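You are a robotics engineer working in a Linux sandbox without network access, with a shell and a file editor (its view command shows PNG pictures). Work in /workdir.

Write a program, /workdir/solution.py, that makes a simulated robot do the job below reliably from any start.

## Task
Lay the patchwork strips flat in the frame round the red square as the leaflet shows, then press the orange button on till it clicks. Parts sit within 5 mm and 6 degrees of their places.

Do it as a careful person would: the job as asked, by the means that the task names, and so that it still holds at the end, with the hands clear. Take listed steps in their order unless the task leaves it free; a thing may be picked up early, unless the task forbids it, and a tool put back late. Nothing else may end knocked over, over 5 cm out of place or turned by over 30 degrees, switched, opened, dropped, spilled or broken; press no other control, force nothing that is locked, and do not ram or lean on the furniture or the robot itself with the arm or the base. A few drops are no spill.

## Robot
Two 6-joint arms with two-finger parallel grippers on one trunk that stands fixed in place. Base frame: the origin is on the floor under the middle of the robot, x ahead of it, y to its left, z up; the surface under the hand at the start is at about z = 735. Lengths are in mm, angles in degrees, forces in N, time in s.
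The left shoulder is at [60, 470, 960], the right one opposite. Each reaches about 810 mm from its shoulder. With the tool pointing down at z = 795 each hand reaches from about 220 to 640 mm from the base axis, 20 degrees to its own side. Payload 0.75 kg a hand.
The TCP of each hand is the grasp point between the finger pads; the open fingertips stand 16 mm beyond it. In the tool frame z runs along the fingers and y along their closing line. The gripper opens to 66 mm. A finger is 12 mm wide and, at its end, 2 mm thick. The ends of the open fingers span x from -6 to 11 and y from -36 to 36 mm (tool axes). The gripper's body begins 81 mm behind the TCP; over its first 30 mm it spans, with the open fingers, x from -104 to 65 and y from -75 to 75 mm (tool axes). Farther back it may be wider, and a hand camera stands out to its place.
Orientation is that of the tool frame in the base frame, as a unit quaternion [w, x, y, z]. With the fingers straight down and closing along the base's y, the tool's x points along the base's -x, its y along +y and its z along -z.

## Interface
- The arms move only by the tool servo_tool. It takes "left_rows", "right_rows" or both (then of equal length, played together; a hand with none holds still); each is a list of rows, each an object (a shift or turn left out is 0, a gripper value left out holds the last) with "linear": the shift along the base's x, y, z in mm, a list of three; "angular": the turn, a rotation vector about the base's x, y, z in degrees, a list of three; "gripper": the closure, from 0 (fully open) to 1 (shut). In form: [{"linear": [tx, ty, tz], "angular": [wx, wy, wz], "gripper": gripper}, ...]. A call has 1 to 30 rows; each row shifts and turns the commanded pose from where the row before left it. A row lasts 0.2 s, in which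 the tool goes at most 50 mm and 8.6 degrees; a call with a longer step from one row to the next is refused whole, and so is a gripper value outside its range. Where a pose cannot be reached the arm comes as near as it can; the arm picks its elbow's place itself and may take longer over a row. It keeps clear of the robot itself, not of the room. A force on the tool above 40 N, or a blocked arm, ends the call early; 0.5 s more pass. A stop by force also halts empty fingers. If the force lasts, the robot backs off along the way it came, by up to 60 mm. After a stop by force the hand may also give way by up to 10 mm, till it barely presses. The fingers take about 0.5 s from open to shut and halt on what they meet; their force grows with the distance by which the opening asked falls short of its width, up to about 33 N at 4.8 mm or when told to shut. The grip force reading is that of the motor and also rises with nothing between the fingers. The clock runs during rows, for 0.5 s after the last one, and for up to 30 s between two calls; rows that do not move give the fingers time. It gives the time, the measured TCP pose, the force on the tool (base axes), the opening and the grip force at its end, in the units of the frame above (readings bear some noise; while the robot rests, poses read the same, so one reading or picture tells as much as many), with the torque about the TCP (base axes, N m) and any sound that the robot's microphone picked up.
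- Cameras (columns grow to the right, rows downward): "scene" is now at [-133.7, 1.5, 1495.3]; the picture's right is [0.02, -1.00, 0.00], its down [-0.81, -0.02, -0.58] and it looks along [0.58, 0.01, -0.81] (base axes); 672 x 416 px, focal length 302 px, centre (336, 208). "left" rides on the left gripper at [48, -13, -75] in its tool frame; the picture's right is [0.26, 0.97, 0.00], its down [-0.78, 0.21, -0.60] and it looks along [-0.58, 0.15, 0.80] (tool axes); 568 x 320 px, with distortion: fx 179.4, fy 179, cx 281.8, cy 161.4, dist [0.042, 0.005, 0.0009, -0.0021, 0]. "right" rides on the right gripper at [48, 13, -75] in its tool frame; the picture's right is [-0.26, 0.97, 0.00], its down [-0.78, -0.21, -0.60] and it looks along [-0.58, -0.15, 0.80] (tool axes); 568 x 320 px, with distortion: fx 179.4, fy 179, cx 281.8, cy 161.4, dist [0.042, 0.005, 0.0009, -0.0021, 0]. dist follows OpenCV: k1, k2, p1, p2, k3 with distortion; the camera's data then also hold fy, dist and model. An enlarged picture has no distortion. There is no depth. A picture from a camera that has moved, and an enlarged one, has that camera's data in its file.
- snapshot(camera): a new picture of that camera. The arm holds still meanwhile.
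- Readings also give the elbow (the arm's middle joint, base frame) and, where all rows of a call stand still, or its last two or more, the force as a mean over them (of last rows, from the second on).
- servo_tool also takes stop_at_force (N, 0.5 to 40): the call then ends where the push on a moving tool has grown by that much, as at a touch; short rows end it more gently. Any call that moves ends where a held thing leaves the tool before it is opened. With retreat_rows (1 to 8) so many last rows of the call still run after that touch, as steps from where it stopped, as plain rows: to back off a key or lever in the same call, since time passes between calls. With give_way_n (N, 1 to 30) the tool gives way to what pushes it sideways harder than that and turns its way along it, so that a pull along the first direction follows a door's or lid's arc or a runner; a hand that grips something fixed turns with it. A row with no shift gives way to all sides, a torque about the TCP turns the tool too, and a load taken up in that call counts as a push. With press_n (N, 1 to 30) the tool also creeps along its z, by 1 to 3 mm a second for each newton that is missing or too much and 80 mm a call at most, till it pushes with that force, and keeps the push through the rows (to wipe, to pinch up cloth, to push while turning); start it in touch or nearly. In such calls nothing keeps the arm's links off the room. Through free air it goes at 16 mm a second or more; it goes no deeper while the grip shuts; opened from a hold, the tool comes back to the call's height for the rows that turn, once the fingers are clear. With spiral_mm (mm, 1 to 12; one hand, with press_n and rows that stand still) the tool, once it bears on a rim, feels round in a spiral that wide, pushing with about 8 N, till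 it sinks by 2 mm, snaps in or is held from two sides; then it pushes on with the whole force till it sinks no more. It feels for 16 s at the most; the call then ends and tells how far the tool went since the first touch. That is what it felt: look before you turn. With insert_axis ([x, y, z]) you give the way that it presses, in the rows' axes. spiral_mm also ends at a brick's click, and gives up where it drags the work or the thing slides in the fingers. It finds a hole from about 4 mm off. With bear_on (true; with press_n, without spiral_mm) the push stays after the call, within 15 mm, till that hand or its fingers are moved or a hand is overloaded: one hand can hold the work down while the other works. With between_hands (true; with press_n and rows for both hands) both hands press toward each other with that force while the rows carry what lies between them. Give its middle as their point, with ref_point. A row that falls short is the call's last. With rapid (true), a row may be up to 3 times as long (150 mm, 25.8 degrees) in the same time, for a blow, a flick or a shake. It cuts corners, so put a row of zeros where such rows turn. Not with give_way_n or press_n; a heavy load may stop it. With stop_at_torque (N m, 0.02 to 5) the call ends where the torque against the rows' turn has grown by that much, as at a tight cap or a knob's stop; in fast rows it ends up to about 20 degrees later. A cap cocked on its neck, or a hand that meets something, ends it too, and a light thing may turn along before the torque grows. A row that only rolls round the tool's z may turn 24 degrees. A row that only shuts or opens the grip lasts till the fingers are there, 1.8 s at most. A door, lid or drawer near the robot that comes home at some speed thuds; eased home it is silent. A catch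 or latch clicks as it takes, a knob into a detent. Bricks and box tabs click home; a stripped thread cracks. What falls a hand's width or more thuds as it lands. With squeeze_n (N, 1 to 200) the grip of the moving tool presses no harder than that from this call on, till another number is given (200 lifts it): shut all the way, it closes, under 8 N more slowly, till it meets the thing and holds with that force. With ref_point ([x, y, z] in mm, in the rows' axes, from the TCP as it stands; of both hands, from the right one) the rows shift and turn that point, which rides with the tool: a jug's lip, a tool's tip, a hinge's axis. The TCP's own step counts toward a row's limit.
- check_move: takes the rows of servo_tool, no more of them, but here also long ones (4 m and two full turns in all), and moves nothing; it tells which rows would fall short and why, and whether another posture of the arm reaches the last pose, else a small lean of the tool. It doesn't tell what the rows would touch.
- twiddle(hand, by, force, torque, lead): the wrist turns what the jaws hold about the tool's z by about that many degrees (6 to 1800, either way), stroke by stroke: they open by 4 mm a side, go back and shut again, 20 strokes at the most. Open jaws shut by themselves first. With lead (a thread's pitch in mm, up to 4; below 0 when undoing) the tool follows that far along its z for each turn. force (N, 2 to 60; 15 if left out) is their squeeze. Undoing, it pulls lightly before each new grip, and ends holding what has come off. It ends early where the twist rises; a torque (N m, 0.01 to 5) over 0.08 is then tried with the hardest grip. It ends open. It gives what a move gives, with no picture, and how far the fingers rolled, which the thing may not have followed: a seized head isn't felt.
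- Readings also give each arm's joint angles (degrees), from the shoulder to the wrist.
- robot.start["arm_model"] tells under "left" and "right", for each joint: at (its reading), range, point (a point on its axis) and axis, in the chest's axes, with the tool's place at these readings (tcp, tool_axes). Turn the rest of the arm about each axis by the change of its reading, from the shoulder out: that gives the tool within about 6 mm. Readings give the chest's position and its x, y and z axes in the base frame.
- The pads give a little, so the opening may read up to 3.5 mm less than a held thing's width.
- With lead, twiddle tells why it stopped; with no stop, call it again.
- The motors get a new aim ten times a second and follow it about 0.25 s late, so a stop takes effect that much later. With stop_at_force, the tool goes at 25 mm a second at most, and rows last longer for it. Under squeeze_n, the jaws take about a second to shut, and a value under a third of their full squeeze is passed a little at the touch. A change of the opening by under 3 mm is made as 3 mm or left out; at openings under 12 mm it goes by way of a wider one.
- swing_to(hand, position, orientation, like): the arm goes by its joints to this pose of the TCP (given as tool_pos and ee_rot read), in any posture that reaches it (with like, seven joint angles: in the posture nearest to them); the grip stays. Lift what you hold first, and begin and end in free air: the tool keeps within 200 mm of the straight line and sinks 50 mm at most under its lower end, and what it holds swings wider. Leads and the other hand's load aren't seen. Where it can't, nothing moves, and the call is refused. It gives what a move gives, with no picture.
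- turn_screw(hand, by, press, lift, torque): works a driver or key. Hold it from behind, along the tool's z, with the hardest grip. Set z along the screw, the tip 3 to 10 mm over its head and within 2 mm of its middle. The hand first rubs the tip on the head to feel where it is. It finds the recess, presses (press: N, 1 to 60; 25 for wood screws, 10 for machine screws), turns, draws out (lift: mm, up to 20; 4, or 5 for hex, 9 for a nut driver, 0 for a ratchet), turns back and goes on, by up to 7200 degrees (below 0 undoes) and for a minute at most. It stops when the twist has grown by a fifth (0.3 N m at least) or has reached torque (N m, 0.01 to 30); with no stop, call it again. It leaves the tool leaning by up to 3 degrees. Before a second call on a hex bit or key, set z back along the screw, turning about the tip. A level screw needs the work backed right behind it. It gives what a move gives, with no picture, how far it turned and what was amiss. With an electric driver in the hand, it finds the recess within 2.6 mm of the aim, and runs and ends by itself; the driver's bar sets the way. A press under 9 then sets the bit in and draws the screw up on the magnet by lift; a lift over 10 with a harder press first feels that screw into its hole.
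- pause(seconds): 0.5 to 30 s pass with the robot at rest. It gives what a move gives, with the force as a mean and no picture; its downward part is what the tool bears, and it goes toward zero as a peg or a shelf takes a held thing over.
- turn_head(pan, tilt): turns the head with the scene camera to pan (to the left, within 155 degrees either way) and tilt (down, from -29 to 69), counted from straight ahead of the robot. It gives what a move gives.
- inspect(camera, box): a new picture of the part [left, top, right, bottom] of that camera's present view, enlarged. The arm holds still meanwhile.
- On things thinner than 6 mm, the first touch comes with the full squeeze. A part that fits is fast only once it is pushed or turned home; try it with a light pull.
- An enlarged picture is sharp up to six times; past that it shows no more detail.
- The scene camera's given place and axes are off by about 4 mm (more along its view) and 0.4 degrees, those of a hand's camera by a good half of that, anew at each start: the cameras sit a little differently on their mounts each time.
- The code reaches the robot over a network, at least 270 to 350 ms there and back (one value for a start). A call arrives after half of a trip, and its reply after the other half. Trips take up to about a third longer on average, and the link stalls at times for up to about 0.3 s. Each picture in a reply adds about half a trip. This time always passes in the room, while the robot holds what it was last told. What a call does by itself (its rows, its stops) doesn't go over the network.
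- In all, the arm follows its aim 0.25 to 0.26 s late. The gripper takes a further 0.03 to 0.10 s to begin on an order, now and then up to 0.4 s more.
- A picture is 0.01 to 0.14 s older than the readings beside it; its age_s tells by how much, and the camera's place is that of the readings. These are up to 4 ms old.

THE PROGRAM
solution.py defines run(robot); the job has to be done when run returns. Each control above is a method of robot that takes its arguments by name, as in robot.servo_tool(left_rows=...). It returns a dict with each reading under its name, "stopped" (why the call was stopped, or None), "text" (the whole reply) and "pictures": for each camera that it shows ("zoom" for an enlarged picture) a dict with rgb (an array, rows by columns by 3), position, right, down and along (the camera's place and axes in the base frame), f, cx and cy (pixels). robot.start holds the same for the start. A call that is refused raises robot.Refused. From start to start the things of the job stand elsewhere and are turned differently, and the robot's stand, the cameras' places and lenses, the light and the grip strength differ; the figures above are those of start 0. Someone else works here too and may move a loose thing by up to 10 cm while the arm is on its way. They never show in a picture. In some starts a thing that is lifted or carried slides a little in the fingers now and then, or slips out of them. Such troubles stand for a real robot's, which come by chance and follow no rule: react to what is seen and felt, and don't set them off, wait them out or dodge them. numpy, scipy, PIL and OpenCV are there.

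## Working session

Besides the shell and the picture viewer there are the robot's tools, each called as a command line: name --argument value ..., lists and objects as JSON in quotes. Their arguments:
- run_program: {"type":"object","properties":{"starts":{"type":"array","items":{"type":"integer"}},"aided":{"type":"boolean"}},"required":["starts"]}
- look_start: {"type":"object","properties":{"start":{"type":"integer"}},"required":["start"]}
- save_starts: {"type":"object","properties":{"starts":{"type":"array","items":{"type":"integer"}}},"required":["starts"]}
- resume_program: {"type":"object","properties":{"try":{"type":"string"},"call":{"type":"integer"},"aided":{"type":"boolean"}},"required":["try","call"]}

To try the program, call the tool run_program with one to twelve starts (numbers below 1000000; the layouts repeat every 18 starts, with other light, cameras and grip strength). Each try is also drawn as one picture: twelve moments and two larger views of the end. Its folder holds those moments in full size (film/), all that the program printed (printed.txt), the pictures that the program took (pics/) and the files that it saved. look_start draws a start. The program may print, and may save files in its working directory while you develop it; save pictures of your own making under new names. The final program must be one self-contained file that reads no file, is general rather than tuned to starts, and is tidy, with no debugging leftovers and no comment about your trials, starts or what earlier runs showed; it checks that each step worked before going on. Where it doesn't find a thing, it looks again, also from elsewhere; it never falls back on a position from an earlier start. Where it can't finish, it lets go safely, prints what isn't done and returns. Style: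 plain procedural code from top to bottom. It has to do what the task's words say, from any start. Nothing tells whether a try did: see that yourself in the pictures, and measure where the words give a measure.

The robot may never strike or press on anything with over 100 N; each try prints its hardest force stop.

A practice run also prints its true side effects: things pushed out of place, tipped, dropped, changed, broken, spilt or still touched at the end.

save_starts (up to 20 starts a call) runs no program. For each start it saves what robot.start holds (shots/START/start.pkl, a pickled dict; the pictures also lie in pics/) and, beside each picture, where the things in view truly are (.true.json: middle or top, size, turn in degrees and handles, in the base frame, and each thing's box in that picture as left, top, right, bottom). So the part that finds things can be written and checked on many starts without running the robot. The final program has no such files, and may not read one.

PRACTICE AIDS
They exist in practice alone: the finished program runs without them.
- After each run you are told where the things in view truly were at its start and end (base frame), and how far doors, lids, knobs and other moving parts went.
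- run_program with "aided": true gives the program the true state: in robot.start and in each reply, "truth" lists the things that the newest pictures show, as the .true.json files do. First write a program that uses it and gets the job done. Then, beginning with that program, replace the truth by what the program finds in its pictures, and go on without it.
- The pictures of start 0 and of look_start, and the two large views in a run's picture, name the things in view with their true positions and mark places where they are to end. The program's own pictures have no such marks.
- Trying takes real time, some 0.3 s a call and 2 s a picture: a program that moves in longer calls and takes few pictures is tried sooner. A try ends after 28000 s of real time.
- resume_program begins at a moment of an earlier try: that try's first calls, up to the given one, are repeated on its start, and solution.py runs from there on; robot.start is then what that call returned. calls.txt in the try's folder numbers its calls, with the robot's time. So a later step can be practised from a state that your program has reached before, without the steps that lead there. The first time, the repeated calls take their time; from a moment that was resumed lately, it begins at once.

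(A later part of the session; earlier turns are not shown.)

```bash
cd /workdir && cat src/c_survey.py src/d_motion.py
```

```text
# ---------------------------------------------------------------- finding things on the table

CELL = 2.5             # mm per cell of the plan view


def flat_spread(shift_mm, turn_deg):
    return np.diag([shift_mm, shift_mm, 0.0, 0.0, 0.0, turn_deg])


def own_spread(pose, shifts, turns):
    """A spread given in the axes of the pose."""
    return np.kron(np.eye(2), pose[:3, :3]) @ np.diag([*shifts, *turns])


def recentred(spread, pose, origin):
    """A spread of twists about the pose's origin, written as twists about another."""
    return np.r_[spread[:3] + np.cross(np.radians(spread[3:].T), origin - pose[:3, 3]).T, spread[3:]]


def plan_view(views):
    """The table from above: place, tint and fine texture of each cell."""
    fine = np.mgrid[190:880:CELL / 2, -680:680:CELL / 2, MAT_Z + 8:MAT_Z + 9][..., 0].transpose(1, 2, 0)
    colours = np.full(fine.shape, np.nan, np.float32)
    for view in views:
        colours = np.where(np.isnan(colours), colours_at(view, fine), colours)
    seen = ndimage.binary_erosion(np.isfinite(colours[..., 0]), iterations=4)
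    colours = np.nan_to_num(colours)
    light = ndimage.gaussian_filter(tint(colours)[..., 2], 0.5)
    detail = ndimage.uniform_filter(abs(light - ndimage.median_filter(light, 7)), 3)
    detail = ndimage.median_filter(detail[::2, ::2], 5)
    grain = np.percentile(detail[seen[::2, ::2]], 25)
    texture = (detail - 1.3 * grain) / (0.006 + 0.7 * grain)
    tints = tint(cv2.GaussianBlur(colours, (0, 0), 1.3))[::2, ::2]
    tints[..., :2] -= views[0]["grey"]
    return {"points": fine[::2, ::2], "tints": tints, "texture": texture, "seen": seen[::2, ::2]}


def filled(values, known):
    """The values, with the nearest known one in each cell that is not known."""
    return values[tuple(ndimage.distance_transform_edt(~known, return_distances=False, return_indices=True))]


def likeness(plan, colour):
    """How much each cell looks like the colour, be it paled by bright light or deepened by shade."""
    tints, own = plan["tints"][..., :2], np.array(TINTS[colour])
    size = np.linalg.norm(own)
    if size == 0:
        return bell(np.linalg.norm(tints, axis=-1), 0.11) * plan["seen"]
    share = tints @ own / size ** 2
    aside = np.linalg.norm(tints - share[..., None] * own, axis=-1)
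    return bell(aside, 0.04 + 0.14 * size) * ramp(share, 0.25, 0.65) * ramp(share, 2.0, 1.45) * plan["seen"]


def best_matches(plan, evidence, patches, yaws, count=1, bonus=0.0):
    """Poses at which a pattern of weighted patches (x, y, length, width, weight) fits the evidence best."""
    radius = int(max(np.hypot(abs(x) + a / 2, abs(y) + b / 2) for x, y, a, b, _ in patches) / CELL) + 1
    cells = np.mgrid[-radius:radius + 1, -radius:radius + 1, 0:1][..., 0].transpose(1, 2, 0) * CELL
    scores = []
    for yaw in yaws:
        local = apply(turn(z=-yaw), cells)
        kernel = np.zeros(local.shape[:2])
        for x, y, a, b, weight in patches:
            patch = ramp((abs(local[..., :2] - [x, y]) - [a / 2, b / 2]).max(-1), CELL / 2, -CELL / 2)
            kernel += weight * patch / patch.sum()
        scores.append(cv2.filter2D(evidence.astype(np.float32), -1, kernel, borderType=cv2.BORDER_CONSTANT))
    score, yaw = np.max(scores, 0) + bonus, np.array(yaws)[np.argmax(scores, 0)]
    found = []
    for _ in range(count):
        at = np.unravel_index(score.argmax(), score.shape)
        found.append((score[at], shift(*plan["points"][at][:2], MAT_Z) @ turn(z=yaw[at])))
        score[np.linalg.norm(plan["points"] - plan["points"][at], axis=-1) < 22] = -9
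    return found


def find_mat(views, plan, bodies):
    """Finds the dark mat, and returns the correction of the scene camera that its known shape gives."""
    mat, (a, b) = bodies["mat"], MAT
    light = filled(plan["tints"][..., 2], plan["seen"])
    contrast = np.clip(light - ndimage.gaussian_filter(light, 6), -0.06, 0.06)
    border = [patch for side in (-1, 1) for out in (-1, 1) for patch in
              ((side * (a / 2 + 7 * out), 0, 12, b, out), (0, side * (b / 2 + 7 * out), a, 12, out))]
    fits = [fit_body(views, dict(mat, pose=on_level(views[0], pose @ shift(z=8), MAT_Z)), [], flat_spread(5, 0.6))
            for _, pose in best_matches(plan, contrast * plan["seen"], border, np.arange(-12, 12.1, 1.0), 5)]
    mat.update(pose=max(fits, key=lambda fit: fit["support"])["pose"], sure=True)
    eye, spread = views[0]["pose"][:3, 3], np.diag([4, 4, 5, 0.3, 0.3, 0.3])
    slide = recentred(flat_spread(2, 0.2), mat["pose"], eye)
    unknowns, trusts = fit_edges([(view, mat, np.c_[-spread, slide]) for view in views], [], eye)
    mat["pose"] = about(eye, slide @ unknowns[6:]) @ mat["pose"]
    return about(eye, spread @ unknowns[:6]), support(trusts)


def mat_grey(view, bodies):
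    """The tint of the bare mat in a picture, or None if too little of it shows."""
    points = apply(bodies["mat"]["pose"], np.mgrid[-170:171:10, -430:431:10, 0:1].reshape(3, -1).T)
    points = points[np.isfinite(colours_at(view, points)[:, 0])]
    if bodies["frame"]["pose"] is not None:
        points = points[beyond(bodies["frame"], OUTER, points) > 10]
    points = points[~hidden(view["pose"][:3, 3], points, located(bodies) + view["covers"])]
    return np.median(tint(colours_at(view, points)), 0)[:2] if len(points) > 60 else None


def find_frame(views, plan, bodies):
    frame = bodies["frame"]
    walls = [patch for side in (-1, 1) for patch in
             ((side * 108, 0, 14, 230, 0.25), (0, side * 108, 230, 14, 0.25),
              (side * 135, 0, 12, 230, -0.15), (0, side * 130, 230, 12, -0.15))]
    off_mat = beyond(bodies["mat"], MAT / 2, plan["points"]) > 0
    _, pose = best_matches(plan, likeness(plan, "brown"), walls, np.arange(-44, 45, 2), bonus=-1.0 * off_mat)[0]
    fit = fit_body(views, dict(frame, pose=pose), [], flat_spread(4, 1.5))
    return fit["pose"] if fit["support"] > 0.3 else None


def find_leaflet(plan, bodies):
    """The foot of the leaflet, by the two dark drawings in its lowest row."""
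    behind = apply(inverse(bodies["mat"]["pose"]), plan["points"])[..., 0] - MAT[0] / 2
    light = plan["tints"][..., 2]
    dark = ramp(ndimage.maximum_filter(light, (1, 45)) - light, 0.3, 0.7) * plan["seen"] * (behind > 0)
    pattern = [(65, 0, 70, 85, 1), (60, -136, 70, 70, 1), (12, -65, 18, 220, -0.8),
               (65, -72, 70, 35, -0.5), (65, 60, 70, 16, -0.3), (60, -195, 70, 20, -0.4)]
    return best_matches(plan, dark, pattern, np.arange(-16, 17, 2), bonus=-1.0 * (behind < 0))[0][1] @ shift(z=-6)


def on_level(view, pose, z):
    """The pose slid along the line of sight to the height z."""
    sight = pose[:3, 3] - view["pose"][:3, 3]
    return shift(*sight * (z - pose[2, 3]) / sight[2]) @ pose


def ground_height(bodies, piece, point):
    """The height of what a piece would lie on with its middle at this point."""
    below = [other["pose"][2, 3] + THICK / 2 for other in pieces(bodies) if other["name"] != piece["name"]
             and other["pose"] is not None and other["sure"] and beyond(other, other["size"][:2] / 2, point) < 1]
    if beyond(bodies["frame"], INNER, point) < 0:
        below.append(MAT_Z + FLOOR)
    return max(below + [MAT_Z if beyond(bodies["mat"], MAT / 2, point) < 0 else TABLE_Z])


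def leaning_pose(bodies, piece, pose):
    """How the piece would come to rest on whatever lies below it."""
    foot, half = shift(*pose[:2, 3]) @ turn(z=yaw_of(pose)), piece["size"] / 2
    sole = np.mgrid[-1:1:41j, -1:1:15j, 0:1].reshape(3, -1).T * (half - 1.5)
    sole = sole[clearance(sole, [dict(piece, pose=np.eye(4))]) < -1]
    levels, normal = np.arange(TABLE_Z, MAT_Z + 45), Z
    for _ in range(3):
        under = sole * np.sqrt(1 - normal ** 2) - half[2] * normal * [1, 1, 0]
        points = apply(foot, under)
        inside = clearance(points[:, None] + levels[:, None] * Z, located(bodies, but=piece)) < 0.1
        floor = np.where(beyond(bodies["frame"], OUTER, points) < 0, MAT_Z + FLOOR, TABLE_Z)
        # The lowest plane that is above all these points.
        plane = linprog(Z, -(under + Z), -np.maximum((inside * levels).max(1), floor), bounds=(None, None)).x
        normal = unit(np.r_[-plane[:2].clip(-1, 1), 1])
    pose = foot @ shift(z=plane[2] + half[2] / normal[2]) @ turn(*np.degrees(np.arccos(normal[2])) * unit(np.cross(Z, normal)))
    return pose @ turn(z=np.degrees(np.arctan2(pose[2, 1], pose[2, 0] + 1e-3))) if piece["ring"] == 5 else pose


def loose_spread(view, piece, pose):
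    """What one picture leaves open about a piece that may lean on something."""
    tip = min(8, 450 / piece["size"][0])
    spread = own_spread(pose, [2.5, 2.5, 0], [10, tip, tip / 2 + 1])
    spread[:3, 2] = 5 * unit(pose[:3, 3] - view["pose"][:3, 3])
    return spread


def corners_of(piece, pose):
    return apply(pose, corners(-piece["size"] / 2, piece["size"] / 2))


def lies_level(bodies, piece, pose):
    """Whether a piece can lie flat there, and does not hang over the mat's edge or reach into something."""
    edge = beyond(bodies["mat"], MAT / 2, np.r_[corners_of(piece, pose), [pose[:3, 3]]])
    rim = np.mgrid[-0.5:0.51:0.05, -0.5:0.51:0.5, -0.4:-0.3].reshape(3, -1).T * (piece["size"] - 1)
    tipping = edge[-1] > -4 and edge.min() < 3
    return not tipping and clearance(apply(pose, rim), located(bodies, but=piece)).min() > -2.5


def fit_lying(views, piece, pose, bodies):
    """Fits a piece near pose as lying flat, and failing that as lying aslant."""
    others = located(bodies, but=piece)
    length, _, thick = piece["size"]
    level = shift(*pose[:3, 3]) @ turn(z=yaw_of(pose))
    level = on_level(views[0], level, ground_height(bodies, piece, pose[:3, 3]) + thick / 2)
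    flat = fit_body(views, dict(piece, pose=level), others,
                    own_spread(level, [4.5, 3, 0], [0, 0, 2 + 200 / length]))
    flat["sure"] = flat["support"] > 0.62 and lies_level(bodies, piece, flat["pose"])
    if flat["sure"]:
        return flat
    start = on_level(views[0], flat["pose"], level[2, 3] + 4)
    if piece["ring"] == 5:
        return dict(flat, pose=leaning_pose(bodies, piece, start))
    return dict(fit_body(views, dict(piece, pose=start), others, loose_spread(views[0], piece, start)), sure=False)


def tint_error(views, piece, pose, others):
    """How far the colour seen where the piece should be is from its own, in units of what is usual."""
    points = apply(pose, np.mgrid[-0.42:0.43:0.06, -0.25:0.26:0.125, 0.2:0.3].reshape(3, -1).T * piece["size"])
    own, errors = np.array(TINTS[piece["colour"]]), []
    for view in views:
        colours = colours_at(view, points)
        colours[hidden(view["pose"][:3, 3], points + [0, 0, 5], others + view["covers"])] = np.nan
        tints = tint(colours.reshape(-1, 5, 3).mean(1))[:, :2] - view["grey"]
        errors += [e for e in np.linalg.norm(tints - own, axis=1) if np.isfinite(e)]
    return np.mean(errors) / (0.09 + 0.3 * np.linalg.norm(own)) if errors else 0.0


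def find_piece(views, plan, bodies, piece, ruled_out):
    """Searches all the table but where the things ruled out are seen; returns the best fit or None."""
    others = located(bodies, but=piece)
    length, width, _ = piece["size"]
    evidence = likeness(plan, piece["colour"])
    local = apply(inverse(bodies["mat"]["pose"]), plan["points"])
    off_mat = beyond(bodies["mat"], MAT / 2, plan["points"])
    covered = np.zeros(evidence.shape, np.uint8)
    for body in ruled_out:
        for solid in body["solids"] if body["name"] != "mat" else []:
            shadow = [on_level(views[0], shift(*p), MAT_Z + 8)[:2, 3] for p in apply(body["pose"], solid["points"])]
            cells = np.rint((shadow - plan["points"][0, 0, :2]) / CELL).astype(np.int32)
            cv2.fillConvexPoly(covered, cv2.convexHull(cells[:, ::-1].copy()), 1)
    if piece["colour"] in ("white", "cream"):
        on_wood = beyond(bodies["frame"], OUTER, plan["points"]) < 0
        bare = (off_mat < -7) & ~on_wood
        woven = ramp(plan["texture"] - on_wood, 0.3, 1.3)
        light = plan["tints"][..., 2]
        plain = bare & plan["seen"] & ~ndimage.binary_dilation(covered, iterations=4)
        usual = ndimage.median_filter(filled(light, plain), footprint=(np.indices((41, 41)) % 5).sum(0) == 0)
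        evidence *= np.where(bare, ramp(light - usual, 0.15, 0.4) * (0.5 + 0.5 * woven), woven)
    evidence = evidence * (1 - covered)
    pattern = [(0, 0, length - 2, width - 2, 1)] + [patch for side in (-1, 1) for patch in (
        (side * (length / 2 + 13), 0, 8, width - 4, -0.3), (0, side * (width / 2 + 15), length, 6, -0.25))]
    bonus = -0.15 * ramp(off_mat, 0, 100) - 1.0 * ((off_mat > 140) | (local[..., 0] < -MAT[0] / 2 - 30))
    fits = []
    matches = best_matches(plan, evidence, pattern, np.arange(0, 360 / piece["turns"], 5), 3, bonus)
    for score, pose in matches:
        if score > max(0.15, matches[0][0] - 0.3):
            fit = fit_lying(views, piece, pose @ shift(z=8), bodies)
            fit["merit"] = fit["support"] + 0.5 * score - 0.2 * tint_error(views, piece, fit["pose"], others)
            fit["score"] = score  # dev
            fits.append(fit)
    best = max(fits, key=lambda fit: fit["merit"], default=None)
    if best: best["all"] = sorted([round(f["merit"], 2) for f in fits])  # dev
    return best if best and best["merit"] > 0.45 else None


# ---------------------------------------------------------------- moving the arms

UPPER_ARM = np.hypot(60.0, 300.0)
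CRANK = np.degrees(np.arctan2(60.0, 300.0))
FOREARM = 300.0
HAND = 199.8
DOWN = np.diag([-1.0, 1.0, -1.0, 1.0])
WIDEST = 66.0
TRUNK = np.array([178.0, 880.0])    # the gripper has to stay ahead of this x or above this z

# Joint angles within which the arm is at ease, and those it is not to be asked to pass.
EASY = np.array([[-150, -60, 56, -120, 30, -140], [150, 55, 150, 120, 105, 140]])
LIMITS = np.array([[-170, -95, 36, -165, 12, -165], [170, 67, 170, 165, 120, 165]])

# A joint rests short of its aim by its sag, and by its friction against the way it came.
FRICTION = np.array([0.15, 1.25, 0.38, 0.13, 0.18, 0.16])
SAG_SPREAD = np.array([0.12, 0.3, 0.3, 0.3, 0.6, 0.2])
WANDER = np.diag([0.8, 0.8, 1.2, 0.13, 0.13, 0.13])    # mm and degrees by which the aim itself strays
SHOULDER = np.eye(6)[1]
SHOULDER_STIFFNESS = 2950.0                            # N mm per degree


class Setback(Exception):
    """A step did not go as planned; the arms withdraw and the table is looked over again."""


def joint_angles(arm, poses):
    """Joint angles for an array of tool poses, with the elbow up; out of reach the arm is straight."""
    wrist = poses[..., :3, 3] - HAND * poses[..., :3, 2] - arm["shoulder"]
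    far = np.linalg.norm(wrist, axis=-1)
    waist = np.arctan2(wrist[..., 1], wrist[..., 0])
    bend = np.arccos(np.clip((far ** 2 - UPPER_ARM ** 2 - FOREARM ** 2) / (2 * UPPER_ARM * FOREARM), -1, 1))
    lift = np.arccos(wrist[..., 2] / far) - np.arctan2(FOREARM * np.sin(bend), UPPER_ARM + FOREARM * np.cos(bend))
    side = np.stack([-np.sin(waist), np.cos(waist), 0 * waist], -1)
    along = np.cross(side, Z) * np.sin(lift + bend)[..., None] + Z * np.cos(lift + bend)[..., None]
    M = np.stack([np.cross(side, along), side, along], -2) @ poses[..., :3, :3]
    angles = [waist, lift, bend, np.arctan2(M[..., 1, 2], M[..., 0, 2]),
              np.arccos(np.clip(M[..., 2, 2], -1, 1)), np.arctan2(M[..., 2, 1], -M[..., 2, 0])]
    return np.degrees(np.stack(angles, -1)) + [0, -CRANK, CRANK, 0, 0, 0]


def tool_pose(arm, q):
    elbow = shift(*arm["shoulder"]) @ turn(z=q[0]) @ turn(y=q[1]) @ shift(60, 0, 300) @ turn(y=q[2])
    return elbow @ shift(z=FOREARM) @ turn(z=q[3]) @ turn(y=q[4]) @ turn(z=q[5]) @ shift(z=HAND)


def take_readings(arm, reply):
    w, x, y, z = reply[arm["name"] + "_ee_rot"]
    arm["read"] = shift(*reply[arm["name"] + "_tool_pos"])
    arm["read"][:3, :3] = Rotation.from_quat([x, y, z, w]).as_matrix()
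    arm["opening"] = reply[arm["name"] + "_opening"]
    arm["force"] = np.array(reply[arm["name"] + "_contact_force"])
    arm["clicks"] += any(sound in str(reply.get("heard")) for sound in ("click", "snap"))


def forget_sag(arm):
    """Starts afresh from the pose that is read, when the commanded one is not known."""
    arm["command"] = arm["read"]
    arm["doubt"][:6, :6] += (10 * WANDER) ** 2


def make_arm(robot, name, side):
    arm = {"robot": robot, "name": name, "side": side, "shoulder": np.array([60.0, 470.0 * side, 960.0]),
           "sightings": [], "grey": np.zeros(2), "held": None, "clicks": 0, "usual support": 0.0,
           "friction": FRICTION, "doubt": np.diag(np.r_[np.zeros(6), 0.15 * FRICTION] ** 2)}
    take_readings(arm, robot.start)
    arm["given camera"] = arm["camera"] = inverse(arm["read"]) @ as_view(robot.start["pictures"][name])["pose"]
    forget_sag(arm)
    return arm


def send(arm, commands, opening=None, may_stop=False):
    """Plays commanded poses as rows; false if the arm could not follow them all."""
    rows = []
    for command in commands:
        twist = twist_between(arm["command"], command)
        parts = int(max(np.linalg.norm(twist[:3]) / 49, np.linalg.norm(twist[3:]) / 8.5)) + 1
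        rows += [{"linear": (twist[:3] / parts).tolist(), "angular": (twist[3:] / parts).tolist()}] * parts
        arm["command"] = command
    if opening is not None:
        rows[0] = dict(rows[0], gripper=float(np.clip(1 - opening / WIDEST, 0, 1)))
    for first in range(0, len(rows), 30):
        reply = arm["robot"].servo_tool(**{arm["name"] + "_rows": rows[first:first + 30]})
        take_readings(arm, reply)
        if reply["stopped"] or "out of reach" in reply["text"]:
            note("SHORT", [line[50:170] for line in reply["text"].splitlines() if "reach" in line])  # dev
            forget_sag(arm)
            if reply["stopped"] and not may_stop:
                raise Setback(reply["stopped"])
            return False
    return True


def joint_loads(arm, pose):
    """Factors on the joints' friction: that of the shoulder grows with the reach."""
    return 1 + SHOULDER * (np.linalg.norm((pose[:3, 3] - arm["shoulder"])[:2]) - 500) / 650


def learn_lag(arm, goal, way, stuck, travel):
    """Kalman update of the tool's sag and the joints' friction, from how far a move has missed its joint angles."""
    pose = tool_pose(arm, goal)
    jacobian = 100 * np.array([twist_between(pose, tool_pose(arm, goal + nudge)) for nudge in np.eye(6) / 100]).T
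    # A joint that has hardly gone anywhere may lag by more than it seems to.
    drift = np.c_[jacobian * (SAG_SPREAD * min(travel / 60, 1) + 0.06 * stuck), (0.25 + min(travel / 25, 2)) * WANDER]
    noise = np.c_[jacobian * (abs(way) < 1), WANDER]
    effect, doubt = np.c_[np.eye(6), -jacobian * way * joint_loads(arm, pose)], arm["doubt"]
    doubt[:6, :6] += drift @ drift.T
    gain = doubt @ effect.T @ inverse(effect @ doubt @ effect.T + noise @ noise.T)
    doubt -= gain @ effect @ doubt
    sag, friction = np.split(gain @ twist_between(pose, arm["read"]), 2)
    arm["friction"] = np.clip(arm["friction"] + friction, 0.6 * FRICTION, 1.5 * FRICTION)
    # Rows count from the last command, so taking it to lie lower makes the next ones allow for the sag.
    arm["command"] = moved(pose, sag)


def follow(arm, poses, opening=None, free=True):
    """Leads the read pose through poses, aiming each joint past its goal by its friction."""
    q = joint_angles(arm, np.array([arm["read"], *poses]))
    way, turned_at, aims = np.zeros(6), q[0], []
    for before, after, pose in zip(q, q[1:], poses):
        turned_at = np.where(way * (after - before) < 0, before, turned_at)
        way = np.clip(way + (after - before) / 0.08, -1, 1)
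        aims.append(after + arm["friction"] * way * joint_loads(arm, pose))
    if send(arm, [tool_pose(arm, aim) for aim in aims + 3 * aims[-1:] + [q[-1]]], opening) and free:
        gone = way * (joint_angles(arm, arm["read"]) - turned_at)
        learn_lag(arm, q[-1], way, gone < 0.1, np.linalg.norm(q[-1] - q[0]))


def line(start, end, step):
    twist = twist_between(start, end)
    count = int(max(np.linalg.norm(twist[:3]) / step, np.linalg.norm(twist[3:]) / 6, 1)) + 1
    return [moved(start, twist * (k + 1) / count) for k in range(count)]


def error_near(arm, pose):
    """The twist from the read to the true tool pose, by the sightings of the hand in like postures."""
    if not arm["sightings"]:
        return np.zeros(6)
    twists = np.array([twist for _, twist in arm["sightings"]])
    apart = np.array([np.linalg.norm(twist_between(seen, pose) * [1, 1, 1, 3, 3, 1]) for seen, _ in arm["sightings"]])
    return twists[-1] if apart[-1] < 60 else np.average(twists, 0, (50 + apart) ** -4.0)


def true_pose(arm):
    return moved(arm["read"], error_near(arm, arm["read"]))


def strain(arm, poses):
    """How near an array of poses takes the joints to their limits or the gripper to the trunk: 0 at ease, 1 there."""
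    joints = (joint_angles(arm, poses)[..., None, :] - EASY) / (LIMITS - EASY)
    worst = np.maximum(joints.max((-1, -2)), 0)
    near = poses[..., 0, 3] < TRUNK[0] + 170
    room = (points_at(poses[near], gripper_points(0)[48:80])[..., ::2] - TRUNK).max(-1).min(-1)
    worst[near] = np.maximum(worst[near], 1 - room / 15)
    return worst


def go_straight(arm, goal, step=8.0, within=99.0, opening=None, free=True):
    """Moves the tool along a line, and corrects a few times till it is within so many millimetres."""
    target = moved(goal, -error_near(arm, arm["read"]))
    if strain(arm, target[None])[0] > 1.6:
        raise Setback("out of reach")
    for _ in range(5):
        follow(arm, line(arm["read"], target, step), opening, free)
        miss = twist_between(target, arm["read"])
        note("      miss", miss)  # dev
        if np.linalg.norm(miss) < within:
            return
        within *= 1.15
    if np.linalg.norm(miss) > 8:
        raise Setback("the hand does not get where it should")


def line_up(arm, goal):
    """Hovers just above the goal, at a point from which the shoulder alone will bring the tool down to it."""
    target = moved(goal, -error_near(arm, arm["read"]))
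    above = tool_pose(arm, joint_angles(arm, target) - 0.65 * SHOULDER)
    slope = (target - above)[:3, 3]
    for within in np.linspace(0.5, 1.4, 12):
        follow(arm, line(arm["read"], above, 3))
        miss = (arm["read"] - target)[:3, 3]
        note("      line", miss - slope * miss[2] / slope[2], miss[2])  # dev
        if np.linalg.norm(miss - slope * miss[2] / slope[2]) < within:
            return


def bear_down(arm, force):
    """Lowers the tool and leans on it, gradually, with up to so many newtons, then eases off.

    Most of the arm's give is in its shoulder; with only that joint aimed too low, the tool does not skid.
    """
    q = joint_angles(arm, arm["read"])
    give = SHOULDER * np.linalg.norm((arm["read"][:3, 3] - arm["shoulder"])[:2]) / SHOULDER_STIFFNESS
    send(arm, [tool_pose(arm, q + min(push, force) * give) for push in np.arange(4, force + 5, 1.5)], may_stop=True)
    send(arm, [arm["read"]], may_stop=True)


def set_fingers(arm, opening):
    send(arm, [arm["command"]] * 3, opening)


def as_numbers(pose):
    """Place, yaw, pitch and roll of a tool pose, counted from pointing down."""
    return np.r_[pose[:3, 3], Rotation.from_matrix((pose @ DOWN)[:3, :3]).as_euler("ZYX", degrees=True)]


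def as_poses(numbers):
    poses = np.tile(np.eye(4), (len(numbers), 1, 1))
    poses[:, :3, :3] = Rotation.from_euler("ZYX", numbers[:, 3:], degrees=True).as_matrix()
    poses[:, :3, 3] = numbers[:, :3]
    return poses @ DOWN


def points_at(poses, points):
    """The points as each of an array of poses carries them."""
    return points @ poses[..., :3, :3].swapaxes(-1, -2) + poses[..., None, :3, 3]


def routes(start, end, stops):
    """Ways from start to end: turning either way round, on the move or at one of the stops."""
    for laps in (-1, 0, 1):
        last = end + [0, 0, 0, 360 * laps, 0, 0]
        if abs(last[3] - start[3]) < 345:
            yield [start, last]
            for stop in [start[:2], end[:2], *stops]:
                for shares in ((0.5, 0.5), (0.1, 0.9)):
                    yield [start, *(np.r_[stop, (start + share * (last - start))[2:]] for share in shares), last]


def travel(job, arm, goal, opening=None):
    """Goes from one pose above the table to another by the shortest way that the arm can follow."""
    mat, points = job["bodies"]["mat"], gripper_points(arm["opening"])
    load = np.zeros((1, 3))
    if arm["held"]:
        points, load = np.r_[points, corners_of(arm["held"], arm["grip"])], arm["grip"][None, :3, 3]
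    errors = error_near(arm, arm["read"]), error_near(arm, goal)
    stops = [[x, y * arm["side"]] for x in (340, 410, 480, 550) for y in (120, 220, 320)]
    ways = []
    for route in routes(as_numbers(true_pose(arm)), as_numbers(goal), stops):
        counts = [int(max(np.linalg.norm((b - a)[:3]) / 32, np.linalg.norm((b - a)[3:]) / 7.5)) + 1
                  for a, b in zip(route, route[1:])]
        poses = as_poses(np.concatenate([np.linspace(a, b, n + 1)[1:] for a, b, n in zip(route, route[1:], counts)]))
        reads = moved(poses, -np.mean(errors, 0))
        faults = (ramp(strain(arm, reads), 1.0, 1.6).sum() + (abs(np.diff(joint_angles(arm, reads), axis=0)) > 30).sum()
                  + ramp(clearance(points_at(poses, points), [job["bodies"]["leaflet"]]).min(1), 10, -10).sum())
        brink = ramp(apply(inverse(mat["pose"]), points_at(poses, load))[..., 0] + MAT[0] / 2, 40, 0).sum()
        ways.append((len(poses) + 100 * faults + 3 * brink * bool(arm["held"]), faults, poses))
    _, faults, poses = min(ways, key=lambda way: way[0])
    note("    travel", len(poses), faults)  # dev
    if faults > 3 and goal[2, 3] < MAT_Z + 200:
        raise Setback("no way there")
    follow(arm, [moved(pose, -error) for pose, error in zip(poses, np.linspace(*errors, len(poses) + 1)[1:])], opening)


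def parking_pose(arm):
    return shift(220, 490 * arm["side"], 1070) @ DOWN
```

```bash
cd /workdir && cat src/e_look.py
```

```text
# ---------------------------------------------------------------- keeping track of the table and the hands


def arm_cover(arm):
    """The gripper and forearm, as a body that hides things from the scene camera."""
    tool, q = true_pose(arm), joint_angles(arm, arm["read"])
    forearm = apply(inverse(turn(z=q[3]) @ turn(y=q[4]) @ turn(z=q[5]) @ shift(z=HAND)),
                    corners([-30, -35, -FOREARM], [30, 35, 20]))
    solids = [convex(points, 3.0, shortest=999) for points in [forearm, *(corners(*box) for box in GRIPPER_BOXES)]]
    return [{"name": "arm", "pose": tool, "solids": solids},
            {"name": "fingers", "pose": tool, "solids": finger_solids(arm["opening"], 1.5)}]


def zoom(job, point, factor):
    """An enlarged picture of the scene round a point."""
    scene = job["scene"]
    size = np.array(scene["rgb"].shape[1::-1])
    half = size / 2 / factor
    middle = np.clip(project(scene, point), half, size - half)
    reply = job["robot"].inspect(camera="scene", box=np.r_[middle - half, middle + half].astype(int).tolist())
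    covers = [cover for arm in job["arms"] for cover in arm_cover(arm)]
    return dict(as_view(reply["pictures"]["zoom"]), pose=scene["pose"], grey=scene["grey"], covers=covers)


def hand_view(job, arm):
    """A picture of the hand's camera, placed where the hand is thought to be."""
    view = as_view(job["robot"].snapshot(camera=arm["name"])["pictures"][arm["name"]])
    arm["read"] = view["pose"] @ inverse(arm["given camera"])
    tool = true_pose(arm)
    if arm["held"]:
        arm["held"]["pose"] = tool @ arm["grip"]
    view.update(pose=tool @ arm["camera"], covers=arm_cover(arm)[1:])
    grey = mat_grey(view, job["bodies"])
    arm["grey"] = view["grey"] = arm["grey"] if grey is None else grey
    return view


def fingertips(arm, pose):
    return {"name": "fingers", "colour": "grey", "pose": pose, "solids": fingertip_solids(arm["opening"])}


def place_of(bodies, piece):
    return bodies["frame"]["pose"] @ piece["place"]


def in_frame(bodies, piece):
    return piece["pose"] is not None and beyond(bodies["frame"], OUTER, piece["pose"][:3, 3]) < 0


def move_frame(job, pose):
    """Notes a new pose of the frame, and takes along what lies in it."""
    bodies = job["bodies"]
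    change = pose @ inverse(bodies["frame"]["pose"])
    for piece in pieces(bodies):
        if in_frame(bodies, piece) and all(arm["held"] is not piece for arm in job["arms"]):
            piece["pose"] = change @ piece["pose"]
    bodies["frame"]["pose"] = pose


def track_frame(job, view, reach=2.0):
    """Follows a small shift of the frame; false if it is not there."""
    bodies = job["bodies"]
    fit = fit_body([view], bodies["frame"], located(bodies), flat_spread(reach, 0.35 * reach))
    note("    frame", twist_between(bodies["frame"]["pose"], fit["pose"])[[0, 1, 5]], fit["support"])  # dev
    if fit["support"] > 0.42:
        move_frame(job, fit["pose"])
    return fit["support"] > 0.42


def locate_hand(job, arm, doubt, piece=None, guesses=None):
    """Looks with both cameras where the hand truly is, and with it a piece that it holds or is near.

    guesses(piece) lists the piece's possible poses as (pose, spread, favour). Returns the best of them, fitted.
    """
    bodies = job["bodies"]
    near = hand_view(job, arm)
    tool = true_pose(arm)
    origin = tool[:3, 3]
    at_frame = beyond(bodies["frame"], OUTER, origin) < 15
    far = zoom(job, bodies["frame"]["pose"][:3, 3] + 20 * Z if at_frame else origin - 25 * Z, 4.8)
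    if at_frame and not track_frame(job, far):
        raise Setback("the frame is not where it was")
    dev_case(job, arm, piece, doubt, near, far, guesses)  # dev
    hand, still = doubt * np.diag([2, 2, 2, 0.7, 0.7, 0.7]), np.zeros((6, 6))
    marks = [(near, body, np.c_[-hand, still]) for body in located(bodies, but=piece) if body["sure"]]
    marks.append((dict(far, covers=far["covers"][::2]), fingertips(arm, tool), np.c_[hand, still]))
    fits = []
    for number, (pose, spread, favour) in enumerate(guesses(piece) if piece else [(tool, still, 0)]):
        own = np.c_[hand if arm["held"] else still, recentred(spread, pose, origin)]
        links = [(near, dict(piece, pose=pose), own - np.c_[hand, still]),
                 (far, dict(piece, pose=pose), own)] if piece else []
        unknowns, trusts = fit_edges(marks + links, located(bodies), origin)
        fits.append({"tool": moved(tool, hand @ unknowns[:6]), "pose": about(origin, own @ unknowns) @ pose,
                     "marks": support(trusts[:len(marks)]), "support": support(trusts[-2:]),
                     "favour": favour, "guess": number})
        fits[-1]["trusts"] = trusts  # dev
    best = max(fits, key=lambda fit: fit["support"] + 0.5 * fit["marks"] + fit["favour"])
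    dev_look(job, arm, piece, tool, near, far, fits, best, len(marks))  # dev
    if piece and best["support"] < 0.3:
        raise Setback(f"the {piece['name']} is not where it should be")
    if best["marks"] < 0.6 * arm["usual support"]:
        raise Setback("the table does not look as it did")
    arm["sightings"].append((arm["read"], twist_between(arm["read"], best["tool"])))
    if piece:
        piece["pose"] = best["pose"]
    return dict(best, views=[dict(near, pose=best["tool"] @ arm["camera"], covers=arm_cover(arm)[1:]), far])


def calibrate(job, arm):
    """Learns how the camera sits on the hand by the outline of the fingers, then where the hand truly is."""
    links = []
    for x, y, height, opening in ((0, 400, 200, 66), (-60, 300, 140, 45), (-40, 200, 110, 30)):
        above = job["bodies"]["mat"]["pose"] @ shift(x, y * arm["side"], height)
        travel(job, arm, above @ turn(z=-50 * arm["side"]) @ DOWN, opening)
        view = dict(hand_view(job, arm), pose=arm["camera"], covers=[])
        links.append((view, fingertips(arm, np.eye(4)), -2.5 * np.eye(6, 3)))
    unknowns, trusts = fit_edges(links, [], 0 * X)
    note("mount", 2.5 * unknowns, support(trusts))  # dev
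    arm["camera"] = shift(*2.5 * unknowns) @ arm["camera"]
    for doubt in (3.5, 2.0, 3.5, 2.0):
        agreement = locate_hand(job, arm, doubt)["marks"]
        if agreement > 0.45 and doubt < 3:
            arm["usual support"] = agreement
            return
    arm["sightings"].clear()
    raise Setback(f"the {arm['name']} hand's camera does not show the table as expected")


def roll_of(pose):
    return np.degrees(np.arctan2(pose[2, 1], pose[2, 2]))


def flat_pose(bodies, piece, pose):
    x, y, _ = pose[:3, 3]
    return shift(x, y, ground_height(bodies, piece, pose[:3, 3]) + piece["size"][2] / 2) @ turn(z=yaw_of(pose))


def rise_of(bodies, piece):
    """How far the piece's corners are, at most, from where they would be if it lay flat."""
    flat = flat_pose(bodies, piece, piece["pose"])
    return abs(corners_of(piece, piece["pose"]) - corners_of(piece, flat))[:, 2].max()


def look_at_lying(job, arm, piece, doubt):
    """Finds out from two sides how a piece lies: flat, aslant or on its side."""
    bodies, length = job["bodies"], piece["size"][0]

    def guesses(piece):
        pose = piece["pose"]
        loose = own_spread(pose, [3, 3, 3.5], [10, min(8, 400 / length), 1 + 150 / length])
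        flat = flat_pose(bodies, piece, pose)
        likely = near_place(bodies, piece) or lies_level(bodies, piece, flat)
        found = [(flat, flat_spread(2, 0.5 + 100 / length), 0.19 if likely else 0.04), (pose, loose, 0)]
        if not likely:
            found.append((leaning_pose(bodies, piece, pose), 0.5 * loose, 0.15))
        if piece["turns"] == 2 and not piece["sure"]:
            found.append((pose @ turn(x=90), loose, -0.02))
        return found

    fit = locate_hand(job, arm, doubt, piece, guesses)
    if abs(roll_of(piece["pose"])) > 135:
        piece["pose"] = piece["pose"] @ turn(x=180)
    piece["sure"] = rise_of(bodies, piece) < 3
    if piece["sure"]:
        piece["pose"] = flat_pose(bodies, piece, piece["pose"])
    return fit


def look_at_held(job, arm, doubt):
    """Finds out where the hand is and how the piece sits in its fingers."""
    def guesses(piece):
        tool = true_pose(arm)
        pads = tool @ shift(3, 0, TIP - 3)
        spreads = own_spread(tool, [1.2, 0.6, 0.8], [1, 1, 0.8]), own_spread(tool, [6, 0.6, 2.5], [1, 6, 0.8])
        return [(piece["pose"], recentred(spread, pads, piece["pose"][:3, 3]), favour)
                for spread, favour in zip(spreads, (0.14, 0))]

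    fit = locate_hand(job, arm, doubt, arm["held"], guesses)
    arm["grip"] = inverse(fit["tool"]) @ fit["pose"]


def table_views(job):
    return [zoom(job, apply(job["bodies"]["mat"]["pose"], [0, y, 0]), 2.6) for y in (305, -305)]


def first_look(job):
    """Finds the mat and the leaflet, and learns the scene camera's true place and colour cast."""
    robot, bodies = job["robot"], job["bodies"]
    robot.turn_head(pan=0, tilt=50)
    scene = job["scene"] = as_view(robot.snapshot(camera="scene")["pictures"]["scene"])
    views = [zoom(job, np.array([440, y, MAT_Z]), 2.2) for y in (300, -300)]
    plan = plan_view(views)
    grey = np.median(plan["tints"][plan["seen"]], 0)[:2]
    correction, agreement = find_mat([dict(view, grey=grey) for view in views], plan, bodies)
    note("mat", twist_between(scene["pose"], correction @ scene["pose"]), agreement)  # dev
    if agreement < 0.3:
        raise Setback("the mat is not to be seen")
    scene["pose"] = correction @ scene["pose"]
    scene["grey"] = np.mean([mat_grey(view, bodies) for view in views], 0)
    bodies["leaflet"]["pose"] = find_leaflet(plan, bodies)


def has_changed(plan, before, piece):
    """Whether the spot where a piece lay looks different now."""
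    spot = (beyond(piece, piece["size"][:2] / 2 + 3, plan["points"]) < 0) & plan["seen"] & before["seen"]
    change = (plan["tints"] - before["tints"])[spot] * [1, 1, 0.5]
    return not spot.any() or np.mean(np.linalg.norm(change, axis=1) > 0.09) > 0.04


def near_place(bodies, piece):
    """Whether a strip lies about in its place, so that a push will right it, or the square or button is on the pin."""
    if piece["pose"] is None:
        return False
    off = inverse(place_of(bodies, piece)) @ piece["pose"]
    if piece["turns"] > 2:
        return np.linalg.norm(off[:3, 3]) < 4.5 and off[2, 2] > 0.9
    return np.linalg.norm(off[:3, 3]) < 16 and abs(off[0, 0]) > 0.97 and off[2, 2] > 0.8


def misfit(bodies, piece):
    """How far a piece sticks out of its place: outward, at either end, and upward."""
    local = apply(inverse(place_of(bodies, piece)) @ piece["pose"], piece["solids"][0]["points"])
    ways = np.array([Y, X, -X, Z]).T
    return (local @ ways).max(0) - (piece["solids"][0]["points"] @ ways).max(0)


def check_laid(bodies, views, but=None):
    """Follows small shifts of the pieces in the frame; one that is not seen in its place loses its pose."""
    for piece in pieces(bodies):
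        if piece["laid"] and piece["pose"] is None:
            piece.update(pose=place_of(bodies, piece), sure=True)
        if piece is not but and near_place(bodies, piece):
            others = located(bodies, but=piece)
            fit = fit_body(views, piece, others, flat_spread(1.3, 0.3 + 50 / piece["size"][0]))
            wrong = tint_error(views, piece, fit["pose"], others)
            if but is None and (fit["support"] < 0.45 or wrong > 0.7): note("  weak", piece["name"], fit["support"], wrong)  # dev
            if fit["support"] > 0.2 and wrong < 1.2:
                piece["pose"] = fit["pose"]
            elif but is None:
                piece["pose"] = None


def look_round(job):
    """Brings the poses of the frame and of all pieces up to date; those not found have none."""
    bodies, frame = job["bodies"], job["bodies"]["frame"]
    views = table_views(job)
    plan = plan_view(views)
    close = None if frame["pose"] is None else zoom(job, frame["pose"][:3, 3], 5.2)
    if close is None or not track_frame(job, close, 3.0):
        pose = find_frame(views, plan, bodies)
        if pose is None:
            raise Setback("the frame is not to be seen")
        frame.update(sure=True, pose=pose if frame["pose"] is None else frame["pose"])
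        move_frame(job, pose)
        close = zoom(job, pose[:3, 3], 5.2)
        track_frame(job, close)
    check_laid(bodies, [close])
    for piece in located(bodies):
        handled = piece.pop("handled", False)
        if "size" in piece and not near_place(bodies, piece) and (handled or has_changed(plan, job["plan"], piece)):
            piece["pose"] = None
    job["plan"] = plan
    search(views, plan, bodies)
    dev_round(job, close)  # dev


def search(views, plan, bodies):
    """Looks for the pieces whose poses are not known: the long ones first, and the pale ones last."""
    for piece in sorted(pieces(bodies), key=lambda p: (p["colour"] in ("white", "cream"), -p["size"][0])):
        if piece["pose"] is not None:
            continue
        fits = [find_piece(views, plan, bodies, piece, located(bodies))]
        if piece["tries"] and not (fits[0] and fits[0]["sure"]):
            # What has been in a hand may have come to lie on other pieces.
            alike = [body for body in located(bodies) if "size" not in body or body["colour"] == piece["colour"]]
            fits.append(find_piece(views, plan, bodies, piece, alike))
        if any(fits):
            fit = max(filter(None, fits), key=lambda fit: fit["merit"])
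            piece.update(pose=fit["pose"], sure=fit["sure"], laid=False)
            if piece["tries"] or not fit["sure"] or BOT.n > 12: note("  found", piece["name"], fit["pose"][:3, 3], fit["sure"], fit["support"], np.array(fit["all"]), dev_err(piece, fit["pose"]))  # dev


def search_from_above(job, piece):
    """Flies the hands' cameras over the table for a piece that the scene camera does not show."""
    bodies = job["bodies"]
    for arm in job["arms"]:
        for x, y in ((-80, 420), (40, 300), (-80, 120)):
            above = bodies["mat"]["pose"] @ shift(x, y * arm["side"], 200)
            travel(job, arm, above @ turn(y=-10) @ DOWN, WIDEST)
            views = locate_hand(job, arm, 2.5)["views"][:1]
            search(views, plan_view(views), bodies)
            if piece["pose"] is not None:
                return
        travel(job, arm, parking_pose(arm))
    raise Setback(f"the {piece['name']} is nowhere to be seen")
```

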